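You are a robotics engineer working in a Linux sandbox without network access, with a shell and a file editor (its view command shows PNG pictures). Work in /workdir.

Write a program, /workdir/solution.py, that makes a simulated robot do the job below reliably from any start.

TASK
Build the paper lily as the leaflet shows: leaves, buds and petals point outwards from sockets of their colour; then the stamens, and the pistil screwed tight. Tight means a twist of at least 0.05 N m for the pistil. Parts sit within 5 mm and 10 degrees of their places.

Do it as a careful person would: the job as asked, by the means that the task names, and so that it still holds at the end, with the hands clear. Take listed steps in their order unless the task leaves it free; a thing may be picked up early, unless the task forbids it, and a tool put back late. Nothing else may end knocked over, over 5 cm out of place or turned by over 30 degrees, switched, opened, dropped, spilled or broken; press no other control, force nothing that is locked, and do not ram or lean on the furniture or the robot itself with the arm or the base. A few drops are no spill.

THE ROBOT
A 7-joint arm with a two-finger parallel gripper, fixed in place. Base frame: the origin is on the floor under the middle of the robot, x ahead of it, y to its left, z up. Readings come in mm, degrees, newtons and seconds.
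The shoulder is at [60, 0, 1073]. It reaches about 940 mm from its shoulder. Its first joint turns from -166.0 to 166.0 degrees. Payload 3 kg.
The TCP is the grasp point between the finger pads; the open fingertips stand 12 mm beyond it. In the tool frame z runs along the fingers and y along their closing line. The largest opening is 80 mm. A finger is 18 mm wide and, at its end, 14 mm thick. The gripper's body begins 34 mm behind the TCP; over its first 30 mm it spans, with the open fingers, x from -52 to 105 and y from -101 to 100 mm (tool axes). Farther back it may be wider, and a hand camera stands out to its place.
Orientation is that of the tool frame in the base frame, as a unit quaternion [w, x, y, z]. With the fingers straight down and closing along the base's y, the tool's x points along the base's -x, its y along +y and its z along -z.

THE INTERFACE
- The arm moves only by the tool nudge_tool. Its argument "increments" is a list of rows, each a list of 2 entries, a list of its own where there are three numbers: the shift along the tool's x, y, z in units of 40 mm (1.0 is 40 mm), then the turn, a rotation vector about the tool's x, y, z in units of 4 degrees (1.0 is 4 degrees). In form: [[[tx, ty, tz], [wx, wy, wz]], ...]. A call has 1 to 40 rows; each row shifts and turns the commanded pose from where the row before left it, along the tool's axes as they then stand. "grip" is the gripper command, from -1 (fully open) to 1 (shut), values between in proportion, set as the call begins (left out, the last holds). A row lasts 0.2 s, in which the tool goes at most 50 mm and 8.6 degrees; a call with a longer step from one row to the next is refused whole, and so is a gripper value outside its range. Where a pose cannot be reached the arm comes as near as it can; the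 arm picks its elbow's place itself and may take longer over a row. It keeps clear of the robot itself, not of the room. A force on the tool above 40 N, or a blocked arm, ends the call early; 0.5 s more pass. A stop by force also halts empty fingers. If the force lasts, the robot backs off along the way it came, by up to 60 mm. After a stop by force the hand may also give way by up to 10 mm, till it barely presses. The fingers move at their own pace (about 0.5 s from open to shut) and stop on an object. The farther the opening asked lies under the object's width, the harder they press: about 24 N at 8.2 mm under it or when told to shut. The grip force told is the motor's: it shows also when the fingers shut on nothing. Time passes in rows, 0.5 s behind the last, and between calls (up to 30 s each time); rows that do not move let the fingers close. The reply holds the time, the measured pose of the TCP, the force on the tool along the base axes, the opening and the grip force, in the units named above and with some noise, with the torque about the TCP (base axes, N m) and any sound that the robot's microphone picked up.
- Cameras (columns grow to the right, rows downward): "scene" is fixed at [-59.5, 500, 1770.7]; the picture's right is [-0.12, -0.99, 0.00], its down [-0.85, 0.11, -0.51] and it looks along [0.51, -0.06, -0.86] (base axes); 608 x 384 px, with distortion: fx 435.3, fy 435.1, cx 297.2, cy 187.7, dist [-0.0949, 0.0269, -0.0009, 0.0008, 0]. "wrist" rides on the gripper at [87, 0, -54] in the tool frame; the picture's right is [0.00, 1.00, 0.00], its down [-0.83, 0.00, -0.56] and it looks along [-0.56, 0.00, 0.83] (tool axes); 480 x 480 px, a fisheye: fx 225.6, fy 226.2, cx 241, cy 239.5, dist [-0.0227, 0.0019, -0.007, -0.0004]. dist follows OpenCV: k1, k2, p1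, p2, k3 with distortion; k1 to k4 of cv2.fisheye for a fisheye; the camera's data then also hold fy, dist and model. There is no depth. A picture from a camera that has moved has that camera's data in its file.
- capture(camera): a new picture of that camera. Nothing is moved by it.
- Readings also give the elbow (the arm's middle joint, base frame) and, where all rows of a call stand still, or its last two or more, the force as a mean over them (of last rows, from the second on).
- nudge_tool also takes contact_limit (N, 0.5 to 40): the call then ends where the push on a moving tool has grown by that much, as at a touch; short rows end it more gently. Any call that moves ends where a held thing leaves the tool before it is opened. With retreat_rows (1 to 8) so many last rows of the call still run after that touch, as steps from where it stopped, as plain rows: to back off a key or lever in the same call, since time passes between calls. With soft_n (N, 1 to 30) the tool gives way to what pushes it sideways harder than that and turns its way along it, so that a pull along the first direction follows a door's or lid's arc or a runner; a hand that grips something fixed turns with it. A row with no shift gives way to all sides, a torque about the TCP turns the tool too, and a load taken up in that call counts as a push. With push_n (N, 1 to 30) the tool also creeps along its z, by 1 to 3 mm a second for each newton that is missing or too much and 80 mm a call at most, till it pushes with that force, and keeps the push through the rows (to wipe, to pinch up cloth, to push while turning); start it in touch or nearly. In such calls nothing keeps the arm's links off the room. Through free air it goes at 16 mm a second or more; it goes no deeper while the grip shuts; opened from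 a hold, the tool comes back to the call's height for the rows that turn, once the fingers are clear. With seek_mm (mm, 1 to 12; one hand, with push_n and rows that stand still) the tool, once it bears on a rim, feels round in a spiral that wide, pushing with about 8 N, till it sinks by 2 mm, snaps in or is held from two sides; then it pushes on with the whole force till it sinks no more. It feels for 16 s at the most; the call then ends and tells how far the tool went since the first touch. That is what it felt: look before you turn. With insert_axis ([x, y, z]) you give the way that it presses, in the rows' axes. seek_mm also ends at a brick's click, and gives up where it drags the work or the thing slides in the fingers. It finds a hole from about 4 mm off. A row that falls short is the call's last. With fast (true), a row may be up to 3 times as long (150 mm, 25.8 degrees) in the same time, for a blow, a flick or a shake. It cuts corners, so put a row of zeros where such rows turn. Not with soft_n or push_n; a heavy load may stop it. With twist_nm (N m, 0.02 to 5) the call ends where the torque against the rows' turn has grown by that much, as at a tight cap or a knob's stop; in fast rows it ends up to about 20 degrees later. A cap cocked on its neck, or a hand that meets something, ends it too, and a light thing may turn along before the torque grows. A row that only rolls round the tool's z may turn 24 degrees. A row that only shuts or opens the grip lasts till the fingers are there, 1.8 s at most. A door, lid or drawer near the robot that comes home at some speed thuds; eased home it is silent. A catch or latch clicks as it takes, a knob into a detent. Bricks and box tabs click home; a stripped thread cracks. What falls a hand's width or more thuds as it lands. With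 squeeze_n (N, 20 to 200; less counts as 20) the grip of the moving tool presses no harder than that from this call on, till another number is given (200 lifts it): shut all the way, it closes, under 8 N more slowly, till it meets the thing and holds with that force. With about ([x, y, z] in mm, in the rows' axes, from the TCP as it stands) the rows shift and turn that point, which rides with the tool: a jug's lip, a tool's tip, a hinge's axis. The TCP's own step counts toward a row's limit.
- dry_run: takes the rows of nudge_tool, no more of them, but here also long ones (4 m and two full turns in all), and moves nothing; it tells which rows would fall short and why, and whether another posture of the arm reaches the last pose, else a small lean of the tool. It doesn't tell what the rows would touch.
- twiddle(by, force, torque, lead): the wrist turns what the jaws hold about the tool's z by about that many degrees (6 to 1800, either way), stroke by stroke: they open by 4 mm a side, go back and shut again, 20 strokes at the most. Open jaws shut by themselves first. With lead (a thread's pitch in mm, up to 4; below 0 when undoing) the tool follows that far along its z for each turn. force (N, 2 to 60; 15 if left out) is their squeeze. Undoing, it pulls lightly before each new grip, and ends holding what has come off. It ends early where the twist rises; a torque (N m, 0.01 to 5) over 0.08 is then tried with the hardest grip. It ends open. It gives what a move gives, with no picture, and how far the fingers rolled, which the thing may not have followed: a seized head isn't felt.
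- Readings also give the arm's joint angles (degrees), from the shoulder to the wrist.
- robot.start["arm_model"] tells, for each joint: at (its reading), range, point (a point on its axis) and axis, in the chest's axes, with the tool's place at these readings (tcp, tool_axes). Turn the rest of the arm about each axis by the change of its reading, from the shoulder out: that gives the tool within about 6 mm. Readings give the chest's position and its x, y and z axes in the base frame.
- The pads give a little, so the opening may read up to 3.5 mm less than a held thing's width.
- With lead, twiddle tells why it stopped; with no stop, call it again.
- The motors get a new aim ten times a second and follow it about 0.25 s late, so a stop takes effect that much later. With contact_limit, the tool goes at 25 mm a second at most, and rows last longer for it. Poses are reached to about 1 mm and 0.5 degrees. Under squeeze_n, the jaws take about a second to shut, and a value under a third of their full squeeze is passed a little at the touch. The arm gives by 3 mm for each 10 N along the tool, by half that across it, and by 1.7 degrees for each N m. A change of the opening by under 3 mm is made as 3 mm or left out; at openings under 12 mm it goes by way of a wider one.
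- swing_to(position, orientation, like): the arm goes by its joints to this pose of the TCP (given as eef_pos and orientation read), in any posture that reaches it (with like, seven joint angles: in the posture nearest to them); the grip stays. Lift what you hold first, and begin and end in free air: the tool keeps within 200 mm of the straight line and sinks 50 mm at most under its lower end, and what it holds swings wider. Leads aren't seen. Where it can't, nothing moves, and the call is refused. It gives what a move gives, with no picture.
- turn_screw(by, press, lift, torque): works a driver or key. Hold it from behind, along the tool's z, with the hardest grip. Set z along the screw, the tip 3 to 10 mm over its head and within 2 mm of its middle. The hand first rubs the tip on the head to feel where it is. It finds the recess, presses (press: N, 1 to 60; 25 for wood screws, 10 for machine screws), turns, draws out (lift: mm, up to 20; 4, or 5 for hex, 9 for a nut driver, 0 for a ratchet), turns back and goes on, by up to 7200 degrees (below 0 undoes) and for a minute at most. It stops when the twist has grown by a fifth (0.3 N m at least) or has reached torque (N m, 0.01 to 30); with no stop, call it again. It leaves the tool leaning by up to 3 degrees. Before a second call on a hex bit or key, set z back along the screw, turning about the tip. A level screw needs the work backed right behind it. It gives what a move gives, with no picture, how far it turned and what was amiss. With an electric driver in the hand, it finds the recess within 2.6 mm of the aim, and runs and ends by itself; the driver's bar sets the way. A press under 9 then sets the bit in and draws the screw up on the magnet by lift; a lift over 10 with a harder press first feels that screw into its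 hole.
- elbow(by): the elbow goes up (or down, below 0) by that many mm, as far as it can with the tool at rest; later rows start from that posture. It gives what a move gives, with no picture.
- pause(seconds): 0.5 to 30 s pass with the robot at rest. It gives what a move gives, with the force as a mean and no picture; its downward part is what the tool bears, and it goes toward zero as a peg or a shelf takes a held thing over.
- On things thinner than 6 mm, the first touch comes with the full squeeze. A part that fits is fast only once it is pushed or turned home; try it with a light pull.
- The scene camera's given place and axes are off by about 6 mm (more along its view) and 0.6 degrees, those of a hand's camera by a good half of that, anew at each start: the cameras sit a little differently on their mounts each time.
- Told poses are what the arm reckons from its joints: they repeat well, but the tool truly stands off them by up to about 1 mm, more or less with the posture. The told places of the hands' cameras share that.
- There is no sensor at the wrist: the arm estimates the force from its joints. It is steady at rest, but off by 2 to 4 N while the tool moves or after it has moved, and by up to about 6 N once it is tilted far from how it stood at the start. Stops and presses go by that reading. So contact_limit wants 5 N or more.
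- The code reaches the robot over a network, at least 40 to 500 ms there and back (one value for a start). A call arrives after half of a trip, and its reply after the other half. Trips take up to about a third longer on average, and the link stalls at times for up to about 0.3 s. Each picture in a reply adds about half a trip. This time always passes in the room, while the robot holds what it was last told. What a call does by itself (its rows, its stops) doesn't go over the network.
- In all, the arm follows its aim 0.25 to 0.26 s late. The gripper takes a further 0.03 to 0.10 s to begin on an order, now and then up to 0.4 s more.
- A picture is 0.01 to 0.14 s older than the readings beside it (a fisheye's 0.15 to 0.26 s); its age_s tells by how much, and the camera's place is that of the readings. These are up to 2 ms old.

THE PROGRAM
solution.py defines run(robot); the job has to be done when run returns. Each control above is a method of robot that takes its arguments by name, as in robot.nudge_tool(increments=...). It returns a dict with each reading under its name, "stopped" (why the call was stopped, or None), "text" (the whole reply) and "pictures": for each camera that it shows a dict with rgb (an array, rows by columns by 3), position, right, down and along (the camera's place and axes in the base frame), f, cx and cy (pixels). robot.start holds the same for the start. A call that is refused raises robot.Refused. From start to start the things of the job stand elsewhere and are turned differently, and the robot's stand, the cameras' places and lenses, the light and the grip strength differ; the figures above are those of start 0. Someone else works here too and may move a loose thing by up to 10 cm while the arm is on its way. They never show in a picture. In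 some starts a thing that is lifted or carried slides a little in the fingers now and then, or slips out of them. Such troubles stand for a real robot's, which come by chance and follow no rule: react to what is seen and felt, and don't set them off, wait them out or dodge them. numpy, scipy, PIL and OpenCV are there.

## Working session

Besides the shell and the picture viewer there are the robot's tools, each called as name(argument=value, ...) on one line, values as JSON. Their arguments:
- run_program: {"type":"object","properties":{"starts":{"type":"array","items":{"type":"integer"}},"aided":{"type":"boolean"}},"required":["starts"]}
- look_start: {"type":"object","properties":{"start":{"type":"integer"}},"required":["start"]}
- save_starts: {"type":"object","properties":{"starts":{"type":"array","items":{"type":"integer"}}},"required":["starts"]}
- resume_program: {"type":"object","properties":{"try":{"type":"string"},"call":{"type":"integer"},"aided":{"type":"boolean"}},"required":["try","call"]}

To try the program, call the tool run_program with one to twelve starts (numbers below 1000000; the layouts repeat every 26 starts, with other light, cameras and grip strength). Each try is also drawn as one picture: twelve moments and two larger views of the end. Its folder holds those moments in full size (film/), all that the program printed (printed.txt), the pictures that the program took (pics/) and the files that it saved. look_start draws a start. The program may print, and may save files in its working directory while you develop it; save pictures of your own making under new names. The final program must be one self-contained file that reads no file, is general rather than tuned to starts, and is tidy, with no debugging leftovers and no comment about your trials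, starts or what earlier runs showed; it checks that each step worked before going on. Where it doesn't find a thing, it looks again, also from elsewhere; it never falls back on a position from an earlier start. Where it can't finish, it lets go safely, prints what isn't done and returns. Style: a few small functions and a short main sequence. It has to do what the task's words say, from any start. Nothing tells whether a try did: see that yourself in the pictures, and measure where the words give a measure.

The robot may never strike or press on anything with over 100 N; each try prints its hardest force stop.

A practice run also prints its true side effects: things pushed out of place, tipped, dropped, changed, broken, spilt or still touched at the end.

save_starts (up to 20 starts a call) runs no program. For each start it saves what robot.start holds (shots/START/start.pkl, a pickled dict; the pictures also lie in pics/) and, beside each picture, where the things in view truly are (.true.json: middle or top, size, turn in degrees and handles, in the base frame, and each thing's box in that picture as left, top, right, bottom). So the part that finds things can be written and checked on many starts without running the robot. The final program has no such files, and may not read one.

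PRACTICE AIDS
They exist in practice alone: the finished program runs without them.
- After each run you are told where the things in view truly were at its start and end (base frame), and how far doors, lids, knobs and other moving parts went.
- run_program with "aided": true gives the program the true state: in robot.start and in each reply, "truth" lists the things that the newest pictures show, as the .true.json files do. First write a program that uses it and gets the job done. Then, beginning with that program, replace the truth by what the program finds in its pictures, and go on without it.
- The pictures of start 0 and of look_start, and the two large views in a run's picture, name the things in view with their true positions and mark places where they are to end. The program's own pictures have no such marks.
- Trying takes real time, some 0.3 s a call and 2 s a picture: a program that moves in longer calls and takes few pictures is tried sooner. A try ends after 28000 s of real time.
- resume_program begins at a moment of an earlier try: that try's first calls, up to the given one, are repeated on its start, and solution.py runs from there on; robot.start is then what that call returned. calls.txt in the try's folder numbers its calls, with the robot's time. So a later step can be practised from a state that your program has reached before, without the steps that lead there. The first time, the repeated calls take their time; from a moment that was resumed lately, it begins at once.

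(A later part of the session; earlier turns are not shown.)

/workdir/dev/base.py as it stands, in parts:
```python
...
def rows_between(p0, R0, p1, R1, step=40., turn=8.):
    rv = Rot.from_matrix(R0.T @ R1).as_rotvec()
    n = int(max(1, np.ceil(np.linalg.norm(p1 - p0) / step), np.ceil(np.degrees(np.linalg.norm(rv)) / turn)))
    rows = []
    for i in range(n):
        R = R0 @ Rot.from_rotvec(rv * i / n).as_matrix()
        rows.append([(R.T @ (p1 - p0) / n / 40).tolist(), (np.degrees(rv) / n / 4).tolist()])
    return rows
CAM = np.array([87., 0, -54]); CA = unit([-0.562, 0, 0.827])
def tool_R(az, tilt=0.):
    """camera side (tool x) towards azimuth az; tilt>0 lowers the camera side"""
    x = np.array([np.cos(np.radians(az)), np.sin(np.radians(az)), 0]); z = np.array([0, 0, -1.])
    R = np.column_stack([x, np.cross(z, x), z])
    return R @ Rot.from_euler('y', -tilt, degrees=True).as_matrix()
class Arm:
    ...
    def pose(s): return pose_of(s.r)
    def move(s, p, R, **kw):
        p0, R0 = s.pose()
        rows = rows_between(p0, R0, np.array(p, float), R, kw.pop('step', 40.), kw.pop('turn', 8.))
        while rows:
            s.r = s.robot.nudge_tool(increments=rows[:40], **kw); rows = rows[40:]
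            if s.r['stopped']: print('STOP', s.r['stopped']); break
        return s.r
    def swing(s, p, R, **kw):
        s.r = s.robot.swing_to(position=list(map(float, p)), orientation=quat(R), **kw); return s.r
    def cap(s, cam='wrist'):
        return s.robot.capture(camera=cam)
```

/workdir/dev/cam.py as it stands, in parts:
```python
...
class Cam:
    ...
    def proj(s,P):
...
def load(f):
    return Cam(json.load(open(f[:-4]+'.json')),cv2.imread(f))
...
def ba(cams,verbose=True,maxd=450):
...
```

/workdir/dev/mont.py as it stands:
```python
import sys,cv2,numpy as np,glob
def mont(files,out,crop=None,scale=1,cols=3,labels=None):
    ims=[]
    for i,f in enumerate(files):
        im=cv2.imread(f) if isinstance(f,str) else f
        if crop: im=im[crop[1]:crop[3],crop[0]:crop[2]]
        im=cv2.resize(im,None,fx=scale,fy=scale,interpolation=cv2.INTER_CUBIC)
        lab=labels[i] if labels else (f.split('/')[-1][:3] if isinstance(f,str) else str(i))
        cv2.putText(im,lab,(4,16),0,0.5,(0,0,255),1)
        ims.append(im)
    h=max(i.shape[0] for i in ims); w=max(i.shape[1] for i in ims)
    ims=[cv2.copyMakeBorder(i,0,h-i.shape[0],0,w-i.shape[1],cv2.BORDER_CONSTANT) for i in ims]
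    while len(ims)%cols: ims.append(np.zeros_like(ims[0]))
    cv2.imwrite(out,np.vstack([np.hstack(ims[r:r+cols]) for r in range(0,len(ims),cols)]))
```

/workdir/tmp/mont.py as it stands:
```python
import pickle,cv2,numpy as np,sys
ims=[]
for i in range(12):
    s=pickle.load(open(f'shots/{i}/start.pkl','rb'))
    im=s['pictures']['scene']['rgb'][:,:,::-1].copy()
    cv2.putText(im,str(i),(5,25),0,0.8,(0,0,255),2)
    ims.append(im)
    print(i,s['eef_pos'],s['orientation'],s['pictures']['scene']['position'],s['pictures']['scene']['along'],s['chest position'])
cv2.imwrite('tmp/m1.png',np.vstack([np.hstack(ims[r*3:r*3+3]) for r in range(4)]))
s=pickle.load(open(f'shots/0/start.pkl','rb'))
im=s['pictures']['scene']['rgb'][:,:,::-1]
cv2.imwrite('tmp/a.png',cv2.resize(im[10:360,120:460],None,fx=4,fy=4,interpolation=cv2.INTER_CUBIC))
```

```bash
cd /workdir; cat >> dev/base.py <<'E'

class Kin:
    def __init__(s, start):
        m = start['arm_model']; s.at = np.array(m['at']); s.lim = np.array(m['range'])
        s.pt = np.array(m['point']) + start['chest position']; s.ax = np.array(m['axis']); s.ax /= np.linalg.norm(s.ax, axis=1)[:, None]
        s.tcp = np.array(m['tcp']) + start['chest position']; s.R = np.array(m['tool_axes']).T
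    def fk(s, q):
        q = np.atleast_2d(q); n = len(q); R = np.tile(np.eye(3), (n, 1, 1)); t = np.zeros((n, 3)); P = []; A = []
        for j in range(7):
            P.append(R @ s.pt[j] + t); A.append(R @ s.ax[j])
            R = R @ Rot.from_rotvec(np.radians(q[:, j] - s.at[j])[:, None] * s.ax[j]).as_matrix()
            t = P[-1] - R @ s.pt[j]
        return R @ s.tcp + t, R @ s.R, np.stack(P, 1), np.stack(A, 1)
    def ik(s, p, R, margin=4.):
        az = np.degrees(np.arctan2(p[1], p[0] - 60))
        q = np.array([[az - e, 25, e, 100, w, 50, r] for e in (-35, 0, 35) for w in (-60, 0, 60) for r in (-160, -45, 70)], float)
        for it in range(60):
            pp, RR, P, A = s.fk(q)
            e = np.hstack([(p - pp) / 300, Rot.from_matrix(R @ RR.transpose(0, 2, 1)).as_rotvec()])
            J = np.concatenate([np.cross(A, pp[:, None] - P) / 300, A], 2).transpose(0, 2, 1)
            Ji = J.transpose(0, 2, 1) @ np.linalg.inv(J @ J.transpose(0, 2, 1) + 2e-3 * np.eye(6))
            g = np.zeros_like(q); g[:, 2] = -np.radians(q[:, 2]) * (0.15 if it < 40 else 0)
            dq = np.degrees((Ji @ (e - (J @ g[..., None])[..., 0])[..., None])[..., 0] + g)
            q = np.clip(q + dq * np.minimum(1, 25 / (abs(dq).max(1, keepdims=True) + 1e-9)), s.lim[:, 0] + margin, s.lim[:, 1] - margin)
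        ok = np.linalg.norm(e, axis=1) < 0.004
        if not ok.any(): return None
        q = q[ok]; return q[np.argmin(abs(q[:, 2]) + 0.3 * abs(q[:, 4]))]
STILL = [[0, 0, 0], [0, 0, 0]]
def look(a, K, T, az, tilt, d, hi=930, cap=True):
    R = tool_R(az, tilt); p = np.array(T) - R @ (CAM + CA * d)
    pts = np.array([[0,50,12],[0,-50,12],[105,20,-34],[105,-20,-34],[-52,100,-34],[-52,-100,-34]]) @ R.T + p
    if pts[:, 2].min() < 775: p = p + R @ CA * (pts[:, 2].min() - 775) / -(R @ CA)[2]
    up = np.array([p[0], p[1], max(p[2], hi)])
    q = K.ik(up, R)
    if q is None or K.ik(p, R) is None or abs(q[2]) > 50: print('no ik', T, az, tilt); return
    p0, R0 = a.pose()
    if p0[2] < hi - 5: a.move([p0[0], p0[1], hi], R0)
    try: a.swing(up, R, like=q.tolist())
    except a.robot.Refused as e: print('refused', T, az, e); return
    p0, R0 = a.pose()
    a.r = a.robot.nudge_tool(increments=rows_between(p0, R0, p, R) + [STILL] * 3)
    if a.r['stopped']: print('STOP', a.r['stopped'])
    if cap: a.cap()
E
cat > dev/e2.py <<'E'
def run(robot):
    a = Arm(robot); K = Kin(robot.start)
    sc = robot.start['pictures']['scene']
    al, ri, dn = sc['along'], sc['right'], sc['down']
    p = sc['position'] + al * 330 + ri * 90
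    a.move([520, 0, 1200], a.pose()[1])
    for name, y in (('y+', al), ('y-', -al), ('x', dn), ('x-', -dn)):
        R = np.column_stack([np.cross(y, ri), y, ri]); q = K.ik(p, R); print(name, q)
        if q is None: continue
        try: a.swing(p, R, like=q.tolist())
        except robot.Refused as e: print(e); continue
        a.r = robot.nudge_tool(increments=[STILL] * 2, grip=-0.3); print(a.r['eef_pos'], a.r['orientation'], a.r['opening']); a.cap('scene')
    R = tool_R(150); p = np.array([520, 0, 1100.]); a.swing(p, R, like=K.ik(p, R).tolist())
    for g in (-1, -0.5, 0, 0.5, 0.75, 1, -1):
        a.r = robot.nudge_tool(increments=[STILL] * 5, grip=g); print(g, a.r['opening'], a.r['gripper_force'], a.r['eef_pos'], a.r['orientation']); a.cap()
    for d in ([0,0,0],[0,0,0],[1,0,0],[1,0,0],[-2,0,0],[0,.5,0],[0,.5,0],[0,-1,0],[0,0,1],[0,0,-1],[20,0,0],[0,0,0],[-20,0,0]):
        p0,R0=a.pose(); a.r = robot.nudge_tool(increments=[[(np.array(d) / 40).tolist(), [0, 0, 0]]]); print(d, (R0.T@(a.pose()[0]-p0)).round(1), a.r['contact_force'], a.r['clock'])
    for T, vs in (([635, 71, 778], [(130, 30), (180, 25), (225, 35), (315, 30), (270, 30), (180, -20), (135, 0), (300, 0)]),
                  ([594, 101, 785], [(170, 35)]),
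                  ([471, 214, 755], [(160, 20), (250, 20), (340, 0), (205, 25), (160, -25), (250, -25)]),
                  ([387, 273, 766], [(160, 30), (250, 30), (210, -25)]),
                  ([285, 368, 750], [(235, 25), (320, 25), (170, 25), (235, -25), (20, 10), (280, 25)]),
                  ([410, 529, 750], [(225, 25), (300, 25), (150, 25), (225, -25), (180, 25), (300, -20)]),
                  ([568, 431, 815], [(225, 35), (290, 35), (160, 35), (225, 10)])):
        for az, tilt in vs: look(a, K, T, az, tilt, 150 if T[2] < 800 else 190)
    a.move(a.pose()[0] + [0, 0, 150], a.pose()[1])
E
cat dev/base.py dev/e2.py > solution.py
```

```text
(no output)
```

run_program(starts=[10], aided=true)

```text
start 10: the program ran to its end; ended at 281 s after 177 calls; force stops 0; side effects: none; picture: runs/004_start10/film.png
truly, at the start (base frame, mm): flower stand middle [568.0, 431.0, 809.0], turned 70.0 degrees; paper leaf middle [410.0, 529.0, 745.0], turned 45.0 degrees; paper leaf middle [147.0, 749.0, 745.0], turned 179.0 degrees; paper leaf middle [487.0, 320.0, 745.0], turned -41.0 degrees; paper bud middle [635.0, 71.0, 773.0], turned 47.0 degrees; paper bud middle [797.0, -8.0, 747.0], turned 129.0 degrees; pink petal middle [285.0, 368.0, 745.0], turned -34.0 degrees; pink petal middle [374.0, 830.0, 745.0], turned -77.0 degrees; pink petal middle [154.0, 510.0, 751.0], turned 50.0 degrees; red petal middle [471.0, 214.0, 746.0], turned -107.0 degrees; red petal middle [650.0, 255.0, 756.0], turned -131.0 degrees; red petal middle [884.0, 281.0, 746.0], turned -27.0 degrees; stamen ring middle [387.0, 273.0, 766.0], turned -122.0 degrees; pistil middle [594.0, 101.0, 783.0], turned -133.0 degrees; peg board middle [212.0,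 566.0, 750.0], turned -45.0 degrees
truly, at the end (base frame, mm): flower stand middle [568.0, 431.0, 809.0], turned 70.0 degrees; paper leaf middle [410.0, 529.0, 745.0], turned 45.0 degrees; paper leaf middle [147.0, 749.0, 745.0], turned 179.0 degrees; paper leaf middle [487.0, 320.0, 745.0], turned -41.0 degrees; paper bud middle [635.0, 71.0, 773.0], turned 47.0 degrees; paper bud middle [797.0, -8.0, 747.0], turned 129.0 degrees; pink petal middle [285.0, 368.0, 745.0], turned -34.0 degrees; pink petal middle [374.0, 830.0, 745.0], turned -77.0 degrees; pink petal middle [154.0, 510.0, 751.0], turned 50.0 degrees; red petal middle [471.0, 214.0, 746.0], turned -107.0 degrees; red petal middle [650.0, 255.0, 756.0], turned -131.0 degrees; red petal middle [884.0, 281.0, 746.0], turned -27.0 degrees; stamen ring middle [387.0, 273.0, 766.0], turned -122.0 degrees; pistil middle [594.0, 101.0, 783.0], turned -133.0 degrees; leaflet middle [647.0, 681.0, 873.0], turned -38.0 degrees; peg board middle [636.0, 124.0, 750.0], turned -43.0 degrees
y+ [ -20.59760672   13.00021876    0.19121841   96.7200758   109.1253278
   47.4985645  -162.55653664]
[787.7, -176.6, 1270.3] [0.695, -0.4, 0.582, -0.131] 51.9
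y- [-20.56326785  13.00006971   0.1521391   96.72069948 109.13082855
  47.50485676  17.44570605]
[788.0, -177.0, 1269.7] [0.133, 0.583, 0.402, 0.693] 51.9
x [-20.59111103  13.00003995   0.18408238  96.720155   109.12581348
  47.49876388 107.4429254 ]
[788.1, -177.3, 1270.4] [-0.398, 0.696, -0.126, 0.584] 51.9
x- [-2.04588904e+01  1.29994986e+01  3.36105064e-02  9.67225570e+01
  1.09146992e+02  4.75229897e+01 -7.25484369e+01]
[787.6, -176.8, 1270.3] [0.585, 0.127, 0.695, 0.398] 51.9
-1 80.1 0.1 [520.1, -0.2, 1100.1] [0.002, 0.259, 0.966, 0.0]
-0.5 60.1 0.1 [520.1, -0.2, 1100.1] [0.002, 0.259, 0.966, 0.0]
0 40.0 0.0 [520.1, -0.2, 1100.1] [0.002, 0.259, 0.966, 0.0]
0.5 20.0 0.0 [520.2, -0.2, 1100.1] [0.002, 0.259, 0.966, 0.0]
0.75 9.9 0.2 [520.1, -0.2, 1100.1] [0.002, 0.259, 0.966, 0.0]
1 0.0 23.4 [520.1, -0.2, 1100.1] [0.002, 0.259, 0.966, 0.0]
-1 80.1 0.1 [520.1, -0.2, 1100.1] [0.002, 0.259, 0.966, 0.0]
[0, 0, 0] [0. 0. 0.] [1.2, -1.4, 0.4] 41.7
[0, 0, 0] [0. 0. 0.] [1.4, -1.3, 0.4] 42.5
[1, 0, 0] [1.3 0.1 0.1] [1.9, -1.3, 0.5] 43.3
[1, 0, 0] [0.9 0.6 0.3] [1.8, -1.7, 0.4] 44.0
[-2, 0, 0] [-2.4 -0.4 -0.4] [1.5, -1.7, 0.1] 44.8
[0, 0.5, 0] [ 0.1  0.  -0. ] [1.7, -1.7, 0.3] 45.5
[0, 0.5, 0] [0.3 1.5 0.1] [1.4, -2.2, -0.3] 46.3
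[0, -1, 0] [-0.2 -1.7  0.2] [0.8, -2.5, 0.0] 47.0
[0, 0, 1] [-0.   0.1  1.1] [0.8, -2.2, 0.0] 47.8
[0, 0, -1] [-0.2  0.1 -1.4] [0.5, -2.0, 0.0] 48.5
[20, 0, 0] [21.1 -0.2  0.1] [0.8, -1.5, 0.0] 49.3
[0, 0, 0] [-0.5  0.1  0. ] [0.7, -1.4, -0.3] 50.0
[-20, 0, 0] [-20.4  -0.9  -0.4] [1.0, -1.2, 0.2] 50.8
```

```bash
cd /workdir; cat > tmp/t.py <<'E'
import sys; sys.path.insert(0,'dev')
from cam import *; from mont import mont
f=sorted(glob.glob('runs/004_start10/pics/*scene.png'))[1:]
P=[([787.7,-176.6,1270.3],[0.695,-0.4,0.582,-0.131]),([788.0,-177.0,1269.7],[0.133,0.583,0.402,0.693]),([788.1,-177.3,1270.4],[-0.398,0.696,-0.126,0.584]),([787.6,-176.8,1270.3],[0.585,0.127,0.695,0.398])]
out=[]
for k,(x,(p,q)) in enumerate(zip(f,P)):
    c=load(x); R=Rot.from_quat(q[1:]+q[:1]).as_matrix()
    zz,aa=np.meshgrid(np.arange(-200,30,1/3.),np.arange(-120,120,1/3.))
    L=np.stack([aa,0*aa,zz] if k<2 else [0*aa,aa,zz],-1)
    uv=c.proj(L@R.T+p).astype(np.float32)
    im=cv2.remap(c.img,uv[...,0],uv[...,1],cv2.INTER_CUBIC)
    for g in range(-200,30,20):
        X=(g+200)*3; cv2.line(im,(X,0),(X,719),(255,0,0) if g else (0,0,255),1) if g%40==0 else None; cv2.putText(im,str(g),(X+2,715),0,.35,(0,0,255))
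    for g in range(-120,120,20):
        Y=(g+120)*3; cv2.line(im,(0,Y),(700,Y),(255,0,0) if g else (0,0,255),1) if g%40==0 else None; cv2.putText(im,str(g),(660,Y),0,.35,(0,0,255))
    out.append(im)
mont(out,'tmp/a.png',cols=2)
f=sorted(glob.glob('runs/004_start10/pics/*wrist.png'))[1:7]
mont([f[0],f[2],f[3],f[5]],'tmp/b.png',crop=(120,290,360,400),scale=3.3,cols=2)
E
python3 tmp/t.py
```

```text
(no output)
```

View /workdir/tmp/a.png

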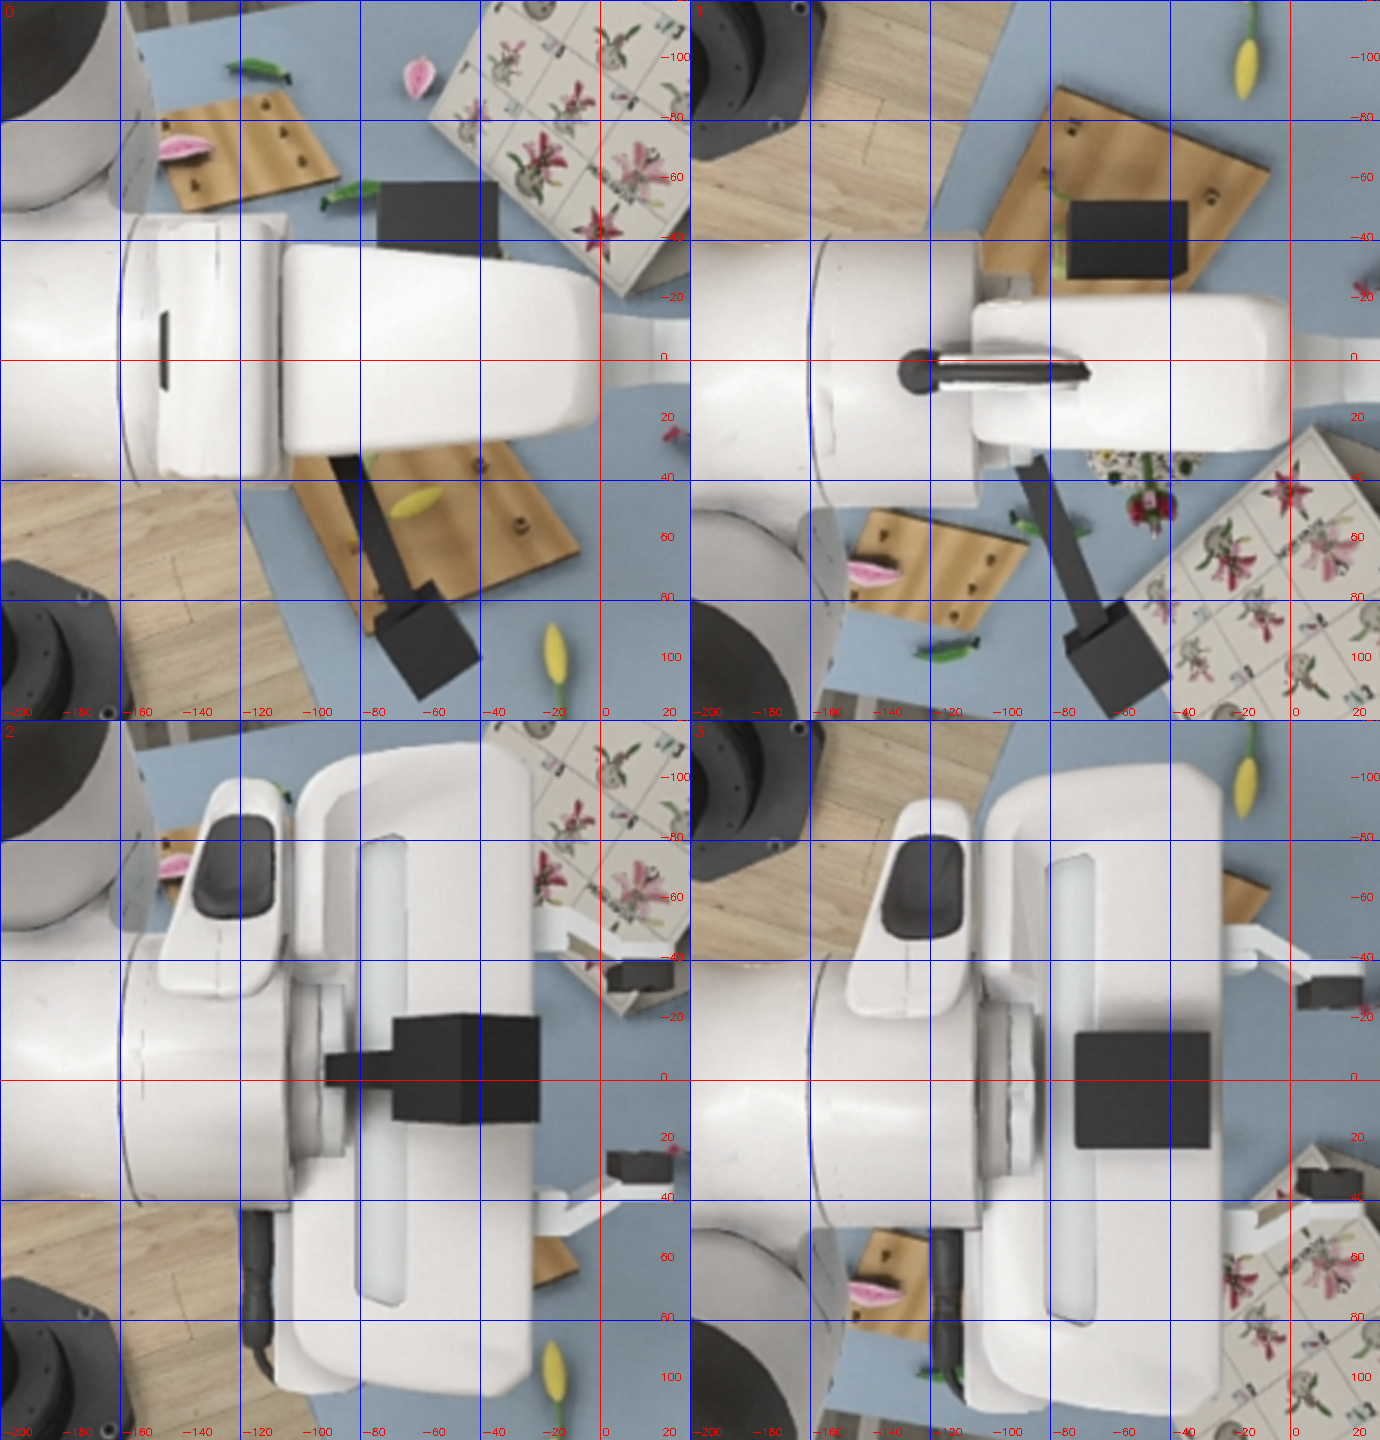

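View /workdir/tmp/b.png

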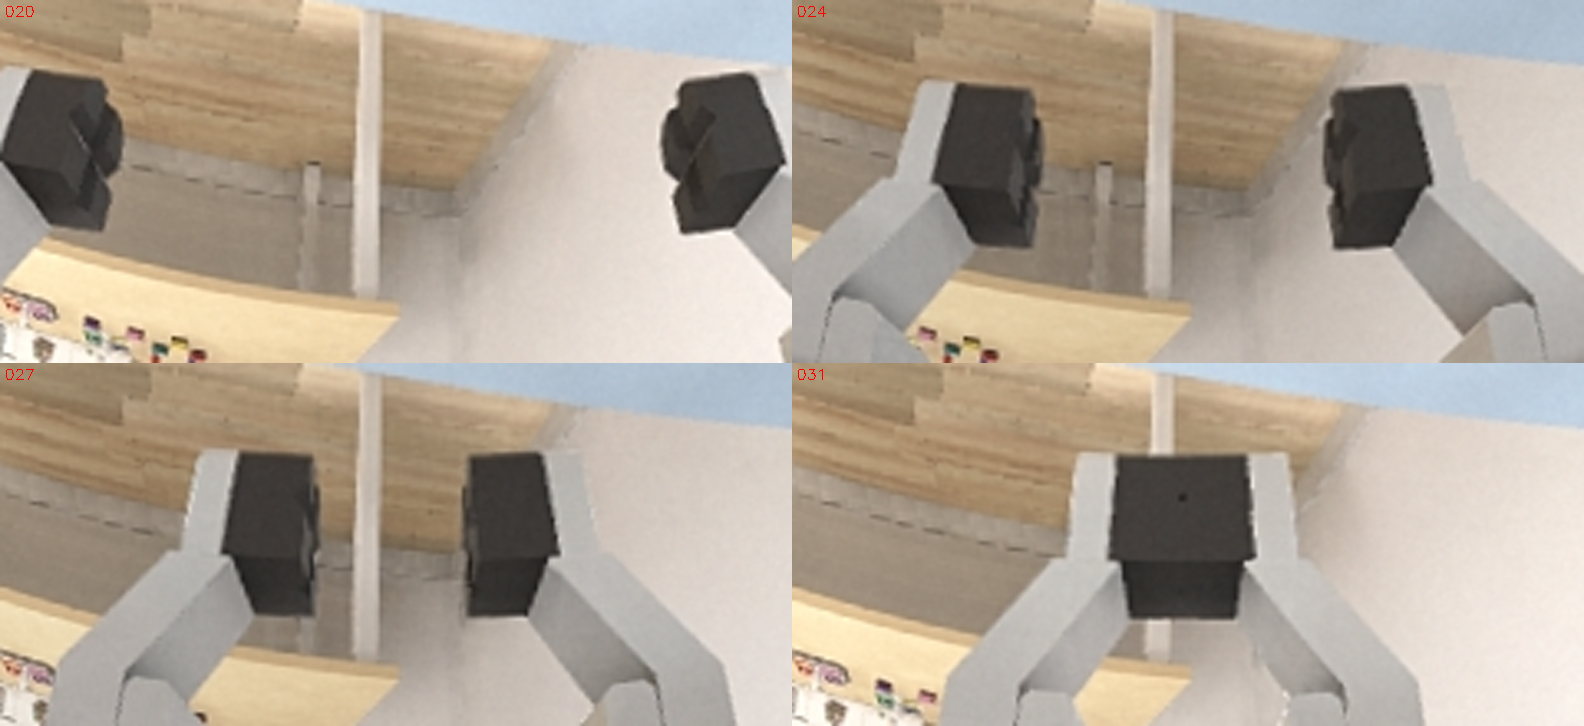

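```bash
cd /workdir; cat > tmp/t.py <<'E'
import sys; sys.path.insert(0,'dev')
from cam import *; from mont import mont
f=sorted(glob.glob('runs/004_start10/pics/*wrist.png'))[8:]
print(len(f))
mont(f[:9]+f[15:18],'tmp/a.png',crop=(150,165,330,315),scale=2.2,cols=4)
mont(f[9:15]+f[18:30:2],'tmp/b.png',crop=(140,155,340,325),scale=2,cols=4)
mont(f[30:],'tmp/c.png',crop=(150,145,330,345),scale=2.3,cols=4)
E
python3 tmp/t.py
```

```text
34
```

View /workdir/tmp/a.png

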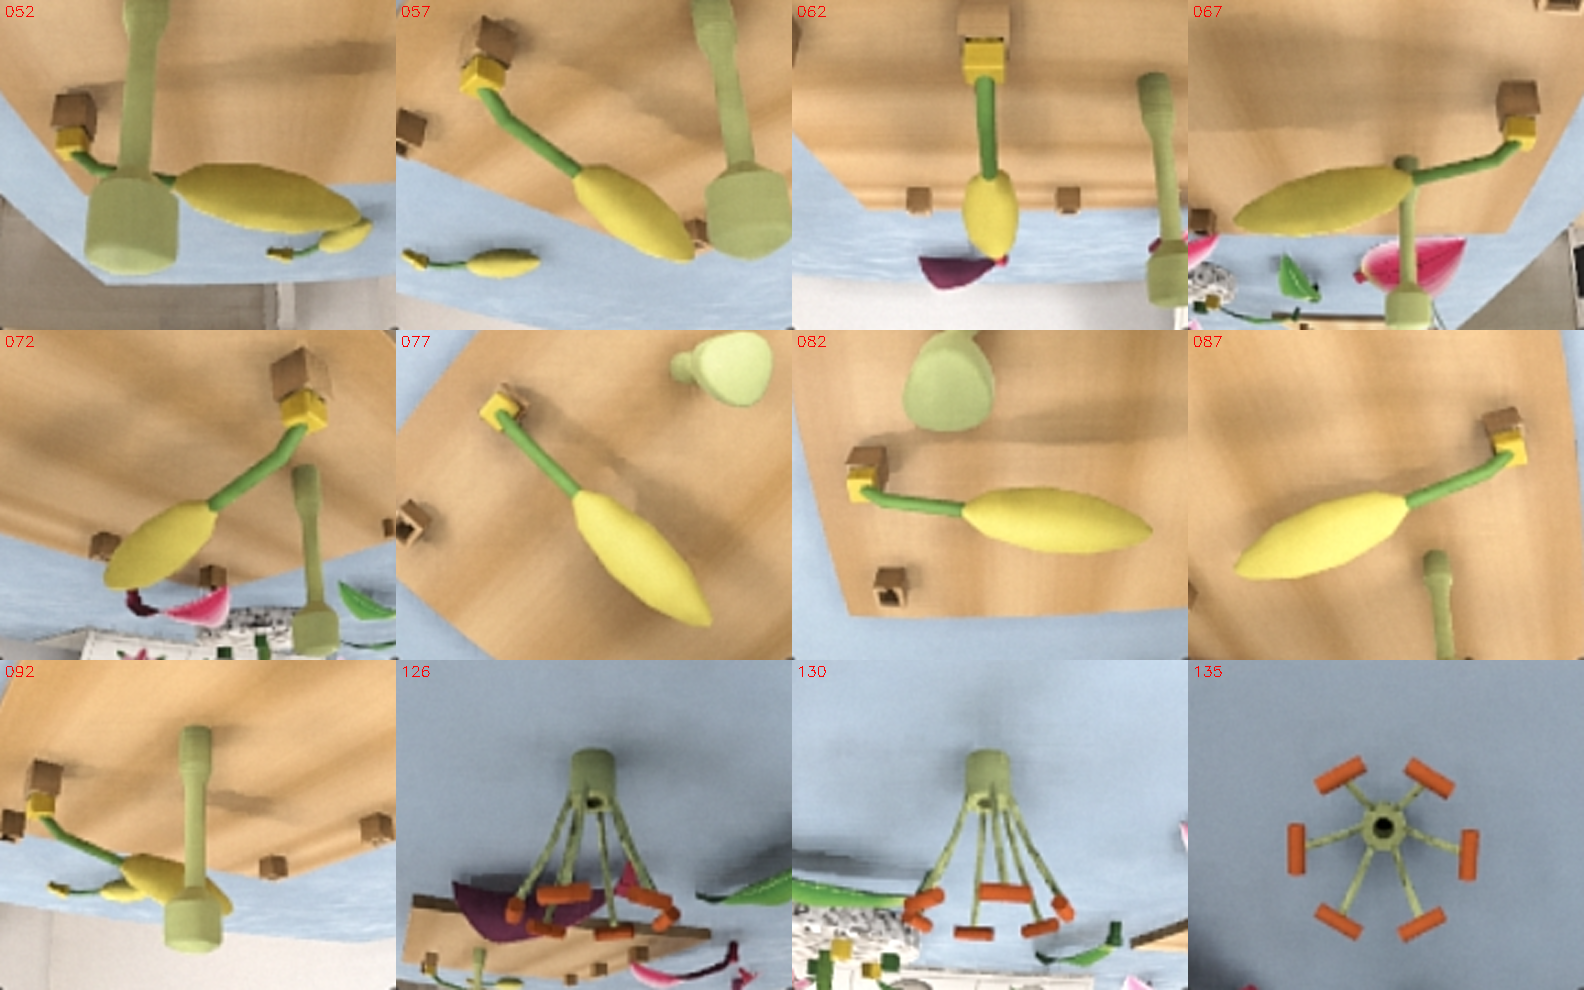

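View /workdir/tmp/b.png

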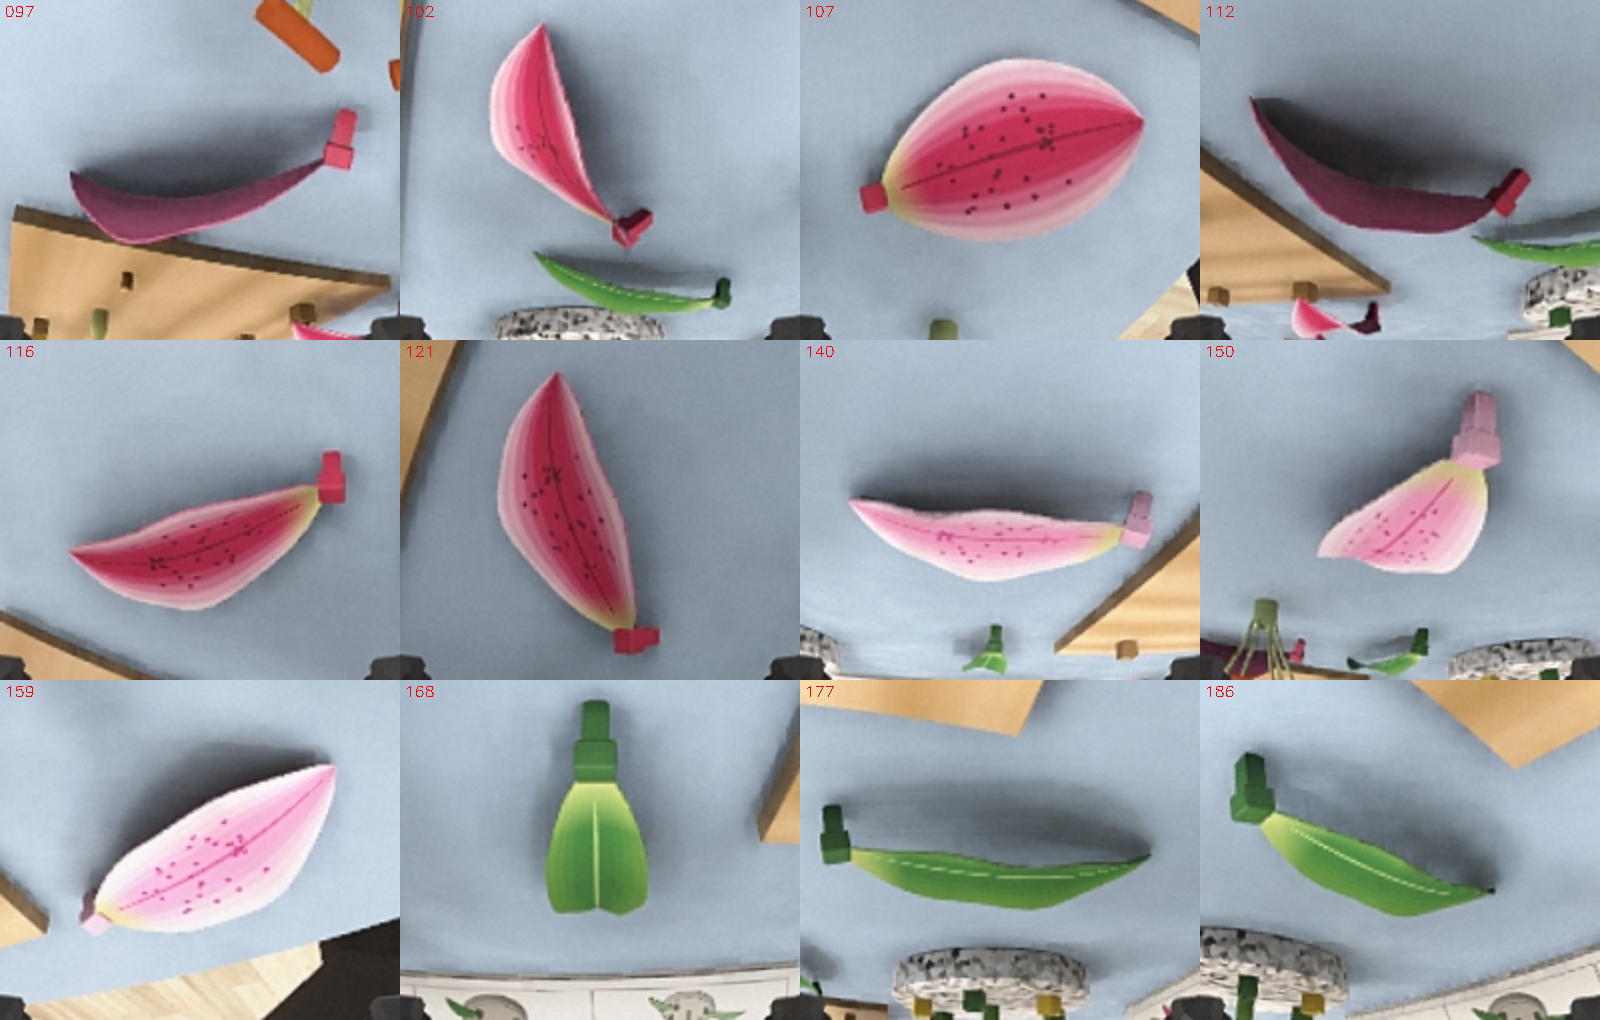

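View /workdir/tmp/c.png

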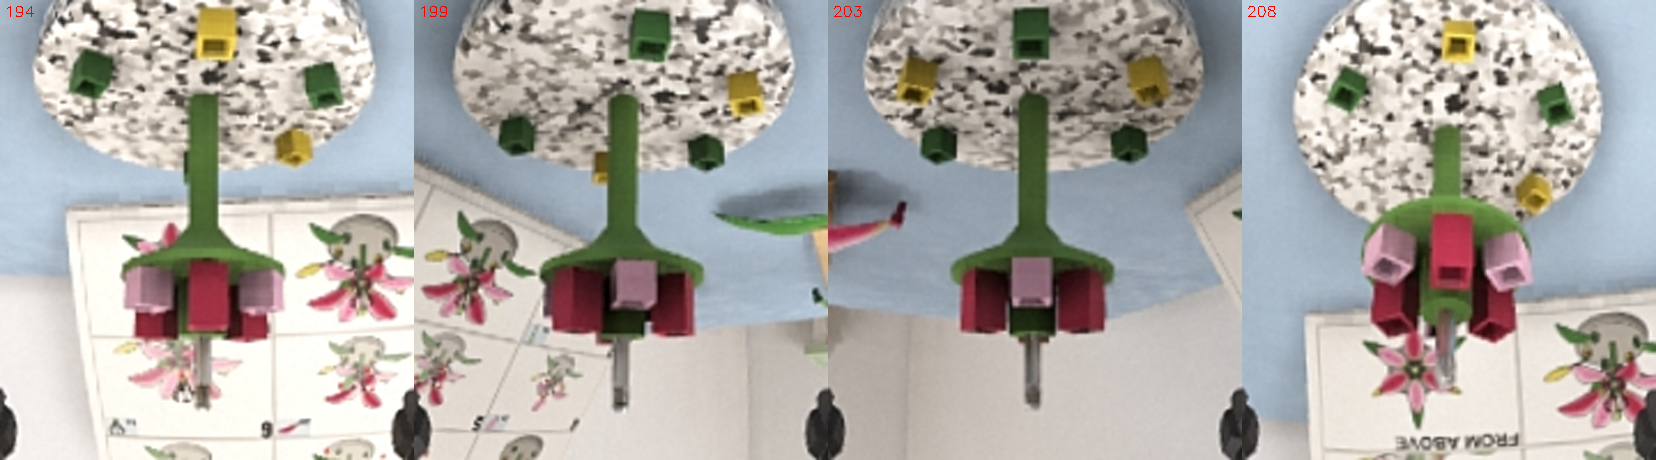

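```bash
cd /workdir; cat > dev/fit.py <<'E'
import sys; sys.path.insert(0,'/workdir/dev')
from cam import *
from mont import mont
def box(sx,sy,z0,z1): return np.array([[x*sx/2,y*sy/2,z] for x in(-1,1) for y in(-1,1) for z in(z0,z1)],float)
def lathe(prof,n=16):
    a=np.arange(n)*2*np.pi/n
    return np.array([[r*np.cos(t),r*np.sin(t),z] for z,r in prof for t in a])
def rod(a,b,prof,n=12):
    a=np.array(a,float); d=np.array(b)-a; L=np.linalg.norm(d); d=d/L
    u=np.cross(d,[0,1,0.01]); u/=np.linalg.norm(u)
    return lathe([(s*L,r) for s,r in prof],n)@np.array([u,np.cross(d,u),d])+a
S=np.array([0,.06,.14,.25,.37,.5,.62,.74,.84,.93,1])
def blade(p):
    x0,z0,L,a0,a1,a2,mid=p[:7]; w=np.r_[p[7:17],0.3]; k=np.r_[p[17:27],0]
    s=np.linspace(0,1,101); a=np.radians(a0+a1*s+a2*s*s)
    c=np.stack([np.r_[0,np.cumsum(np.cos((a[1:]+a[:-1])/2))]*L/100+x0,0*s,np.r_[0,np.cumsum(np.sin((a[1:]+a[:-1])/2))]*L/100+z0],1)
    i=np.round(S*100).astype(int); c=c[i]; n=np.stack([-np.sin(a[i]),0*S,np.cos(a[i])],1)
    G=np.stack([c+np.outer(w*t,[0,1,0])+n*(k*h)[:,None] for t,h in((-1,1),(-.5,mid),(0,0),(.5,mid),(1,1))],1)
    return [G[i:i+2,j:j+2].reshape(4,3) for i in range(10) for j in range(4)]
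def hub(h): return [box(h[0],h[1],-h[2]/2,h[2]/2),box(h[3],h[3],-h[2]/2-h[4],-h[2]/2)]
def petal(p): return hub(p[:5])+blade(p[5:])
HS=np.array([0,.06,.15,.28,.42,.56,.7,.82,.92,1])
def bud(p):
    h=p[:5]; x0,x1,z1,x2,z2,x3,z3,r=p[5:13]
    return hub(h)+[rod([x0,0,h[2]/2-1],[x1,0,z1],[(0,r),(1,r)]),rod([x1,0,z1],[x2,0,z2],[(0,r),(1,r)]),rod([x2,0,z2],[x3,0,z3],list(zip(HS,p[13:23])),20)]
def contour(pieces,cam,pose,labels=None,sp=2.5):
    """samples on the outline: vertex ids, weights, normals"""
    V=np.vstack(pieces)@pose[1].T+pose[0]; uv=cam.proj(V); K=4
    lo=np.floor(uv.min(0))-4; sz=np.minimum((uv.max(0)-lo+5)*K,2400).astype(int); mask=np.zeros(sz[::-1],np.uint8)
    o=np.r_[0,np.cumsum([len(p) for p in pieces])]; A=[];B=[];Lb=[]
    dep=[np.linalg.norm(V[o[k]:o[k+1]].mean(0)-cam.p) for k in range(len(pieces))]
    for k in np.argsort(dep)[::-1]:
        q=uv[o[k]:o[k+1]]; h=cv2.convexHull(q.astype(np.float32),returnPoints=False)[:,0]
        l=1 if labels is None else labels[k]
        cv2.fillConvexPoly(mask,np.round((q[h]-lo)*K*16).astype(np.int32),int(l),8,4); A.append(h+o[k]); B.append(np.roll(h,-1)+o[k]); Lb.append(np.full(len(h),l))
    A=np.concatenate(A);B=np.concatenate(B);Lb=np.concatenate(Lb); d=uv[B]-uv[A]; L=np.linalg.norm(d,axis=1)+1e-9
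    cum=np.r_[0,np.cumsum(L)]; s=np.arange(sp/2,cum[-1],sp); e=np.searchsorted(cum,s)-1; t=(s-cum[e])/L[e]
    n=np.stack([d[e,1],-d[e,0]],1)/L[e,None]; x=uv[A[e]]+d[e]*t[:,None]
    def at(z):
        z=np.clip(np.round((z-lo)*K).astype(int),0,sz-1); return mask[z[:,1],z[:,0]]
    ok=(at(x+.5*n)!=Lb[e])&(at(x+2*n)!=Lb[e])&(at(x-.3*n)==Lb[e])&(at(x-1.5*n)==Lb[e])
    return A[e][ok],B[e][ok],t[ok],n[ok],Lb[e][ok]
def search(img,x,n,R,prob=None):
    d=np.arange(-R-3,R+3.01,.5); P=(x[:,None]+n[:,None]*d[:,None]).astype(np.float32)
    I=cv2.remap(img,P[...,0],P[...,1],cv2.INTER_CUBIC)
    g=np.linalg.norm(I[:,7:-5]-I[:,5:-7],axis=2); dd=d[6:-6]; sc=g*np.exp(-.5*(dd/R)**2)
    if prob is not None:
        p=prob(I); sc=sc*(np.clip(p[:,2:-10]-p[:,10:-2],0,1)+.02)
    k=np.clip(sc.argmax(1),1,len(dd)-2); r=np.arange(len(x))
    for _ in range(2):
        k=np.clip(k+np.argmax(np.stack([g[r,k-1],g[r,k],g[r,k+1]]),0)-1,1,len(dd)-2)
    a,b,c=g[r,k-1],g[r,k],g[r,k+1]
    return dd[k]+np.clip(.25*(a-c)/np.minimum(a-2*b+c,-1e-6),-.5,.5),np.clip(sc.max(1)/8,0,1)
def mkpose(v): return v[:3],Rot.from_rotvec(v[3:6]).as_matrix()
def fit(model,p,insts,prior,Rs,free=True,labels=None,verbose=True,viewsd=.4):
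    """insts: list of [posevec,cams,prob]"""
    p=np.array(p,float); p0=p.copy(); nv=sum(len(i[1]) for i in insts); sh=np.zeros((nv,2))
    for R in Rs:
        pcs=model(p); obs=[]; k=0
        for ii,(v,cams,prob) in enumerate(insts):
            V=np.vstack(pcs)@mkpose(v)[1].T+v[:3]
            for c in cams:
                A,B,t,n,_=contour(pcs,c,mkpose(v),labels,1.5); x=c.proj(V[A]+(V[B]-V[A])*t[:,None])+sh[k]
                d,w=search(c.img.astype(np.float32),x,n,R,prob); obs.append((ii,c,A,B,t,n,x+n*d[:,None],w,k)); k+=1
        m=len(p) if free else 0
        def res(z):
            V0=np.vstack(model(z[:m]) if free else pcs); out=[]; s=z[m+6*len(insts):].reshape(-1,2)
            Vs=[V0@mkpose(z[m+6*i:m+6*i+6])[1].T+z[m+6*i:m+6*i+3] for i in range(len(insts))]
            for ii,c,A,B,t,n,y,w,k in obs:
                V=Vs[ii]; out.append(((c.proj(V[A]+(V[B]-V[A])*t[:,None])+s[k]-y)*n).sum(1))
            return np.concatenate(out),np.r_[prior(z[:m],p0) if free else [],s.ravel()/viewsd*2]
        z=np.r_[p[:m],np.concatenate([i[0] for i in insts]),sh.ravel()]; W=np.concatenate([o[7] for o in obs])
        for it in range(2):
            e,pr=res(z); J=np.stack([(np.concatenate(res(z+1e-4*u))-np.r_[e,pr])/1e-4 for u in np.eye(len(z))],1)
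            w=np.r_[np.sqrt(W/(1+(e/(.25*R))**2))/max(.3,.25*R),np.ones(len(pr))]
            z=z-np.linalg.lstsq(J*w[:,None],np.r_[e,pr]*w,rcond=None)[0]
        if free: p=z[:m]
        for i,I in enumerate(insts): I[0]=z[m+6*i:m+6*i+6]
        sh=z[m+6*len(insts):].reshape(-1,2)
    if verbose: print('med err',np.median(abs(e)).round(3),'in1',(abs(e)<1).mean().round(2),'shift rms',sh.std().round(2))
    return p
def show(pcs,v,cams,out,labels=None,cols=4,size=380):
    ims=[]
    for c in cams:
        V=np.vstack(pcs)@mkpose(v)[1].T+v[:3]; A,B,t,n,_=contour(pcs,c,mkpose(v),labels,1.5); x=c.proj(V[A]+(V[B]-V[A])*t[:,None])
        m=(x.min(0)+x.max(0))/2; K=size/((x.max(0)-x.min(0)).max()+14)
        im=cv2.warpAffine(c.img,np.array([[K,0,size/2-K*m[0]],[0,K,size/2-K*m[1]]]),(size,size),flags=cv2.INTER_CUBIC)
        for u in (x-m)*K+size/2: cv2.circle(im,(int(round(u[0])),int(round(u[1]))),1,(255,0,0),-1)
        ims.append(im)
    if out: mont(ims,out,cols=cols)
    return ims
def pv(p,yaw,pitch,roll): return np.r_[p,Rot.from_euler('ZYX',[yaw,pitch,roll],degrees=True).as_rotvec()]
def eul(v): return np.r_[v[:3],Rot.from_rotvec(v[3:]).as_euler('ZYX',degrees=True)].round(1)
def uvw(I):
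    L=np.log(np.maximum(I,0)+8); return L[...,2]-L[...,1],L[...,0]-L[...,1]
def greenish(I):
    u,v=uvw(I); return np.clip((-(v+1.65*u)-.15)/.3,0,1)
def rosy(I):
    u,v=uvw(I); return np.clip((u+.06)/.06,0,1)*np.clip((v+.3)/.12,0,1)
E
cat > tmp/t.py <<'E'
from fit import *
f=sorted(glob.glob('runs/004_start10/pics/*wrist.png'))[8:]
cams=[load(x) for x in f]
import time; t=time.time()
x=ba(cams[::1]); np.save('tmp/ba004.npy',x); print(time.time()-t)
E
export PYTHONPATH=/workdir/dev; python3 tmp/t.py
```

```text
Traceback (most recent call last):
  File "/workdir/tmp/t.py", line 1, in <module>
    from fit import *
  File "/workdir/dev/fit.py", line 2, in <module>
    from cam import *
  File "/workdir/dev/cam.py", line 1, in <module>
    import numpy as np, cv2, json, glob
ModuleNotFoundError: No module named 'cv2'
```

```bash
cd /workdir; echo $PYTHONPATH; cat > py <<'E'
#!/bin/bash
cd /workdir; PYTHONPATH=$PYTHONPATH:/workdir/dev OMP_NUM_THREADS=1 OPENBLAS_NUM_THREADS=1 exec python3 "$@"
E
chmod +x py; ./py tmp/t.py
```

```text
n 1204 mount [ 1.29 -2.79  6.28 -0.03  0.15 -0.15] sd [0.16 0.23 0.2  0.05 0.05 0.03] med 0.14832059208858783
perview rms [0.185 0.278 0.437 0.02  0.257 0.088]
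80.03080105781555
```

```bash
cd /workdir; cat > dev/data.py <<'E'
from fit import *
f4=sorted(glob.glob('runs/004_start10/pics/*wrist.png'))[8:]
c4=[load(x) for x in f4]; x=np.load('tmp/ba004.npy')
for k,c in enumerate(c4): c.set(x[:6])
f3=sorted(glob.glob('runs/003_start0/pics/*wrist.png'))
c3=[load(x) for x in f3]; x3=np.load('tmp/ba003.npy')
for k,c in enumerate(c3): c.set(x3[:6])
E
cat > tmp/t.py <<'E'
from data import *
print(abs(x[6:].reshape(-1,6)).max(1).round(1))
def pb(i,X,Y): return np.array([(X-400*(i%4)+.5)/2-.5+140,(Y-340*(i//4)+.5)/2-.5+155])
idx=list(range(9,15))+list(range(18,30,2))
def T(name,obs,pb=pb,idx=idx):
    cs=[c4[idx[i]] for i,_,_ in obs]; u=[pb(*o) for o in obs]; P=tri(cs,u)
    print(name,P.round(1),[float(np.linalg.norm(c.proj(P)-v).round(1)) for c,v in zip(cs,u)]); return P
T('red cube',[(0,339,154),(1,627,232),(2,875,198),(3,1504,201),(4,331,488),(5,626,640)])
T('red peg',[(0,347,112),(1,650,216),(3,1525,173),(4,332,454),(5,658,636)])
T('red tip',[(0,71,173),(1,543,25),(2,1143,122),(3,1252,97),(4,70,552),(5,557,373)])
T('pink cube',[(6,1136,530),(7,1476,447),(8,94,919)])
T('pink peg',[(6,1144,494),(7,1483,397)])
T('pink tip',[(6,850,502),(7,1318,554),(8,335,766)])
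T('leaf cube',[(9,595,762),(10,835,847),(11,1252,804)])
T('leaf peg',[(9,595,704),(10,832,807),(11,1249,758)])
T('leaf tip',[(10,1150,855),(11,1495,891)])
def pa(i,X,Y): return np.array([(X-396*(i%4)+.5)/2.2-.5+150,(Y-330*(i//4)+.5)/2.2-.5+165])
ia=list(range(9))+[15,16,17]
T('bud cube',[(0,71,140),(1,483,75),(2,984,62),(3,1519,130),(4,303,410),(5,501,411),(6,863,485),(7,1510,448)],pa,ia)
T('bud knee',[(1,507,120),(3,1492,163),(4,280,458),(7,1478,475)],pa,ia)
T('bud neck',[(0,176,183),(1,579,174),(3,1416,178),(4,212,507),(5,579,494),(6,963,510),(7,1408,501)],pa,ia)
T('bud tip',[(1,693,257),(3,1235,220),(5,711,626),(6,1152,531),(7,1236,572)],pa,ia)
E
./py tmp/t.py
```

```text
[0.1 0.1 0.2 1.5 0.4 0.1 0.1 0.1 0.  0.1 0.  0.7 0.1 1.4 1.2 0.1 0.  0.3
 0.1 0.8 0.  0.6 0.1 0.1 0.9 0.2 0.5 0.3 0.6 0.3 0.2 1.4 0.2 0.1]
red cube [476.1 258.  751.8] [0.2, 0.9, 0.9, 1.6, 1.3, 1.4]
red peg [466.9 263.6 743.6] [0.5, 0.1, 0.4, 0.8, 1.1]
red tip [468.1 163.8 741.6] [0.3, 0.7, 0.8, 0.8, 1.3, 0.5]
pink cube [247.1 393.3 754.4] [0.3, 0.1, 0.3]
pink peg [243.5 396.3 740.9] [0.8, 1.1]
pink tip [323.2 334.6 742.4] [6.4, 8.5, 8.8]
leaf cube [374.  492.5 754.8] [0.3, 0.1, 0.1]
leaf peg [371.4 489.4 740.5] [0.4, 0.3, 0.7]
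leaf tip [450.6 569.7 741.8] [0.5, 0.4]
bud cube [607.7  41.7 764.2] [1.3, 0.6, 1.3, 1.0, 0.5, 0.9, 1.3, 0.8]
bud knee [614.   49.4 774.1] [1.2, 0.8, 1.3, 2.7]
bud neck [630.3  66.  779.9] [0.4, 2.1, 2.0, 0.2, 1.2, 0.7, 1.1]
bud tip [665.5 104.1 792.5] [0.2, 1.0, 1.3, 0.4, 1.0]
```

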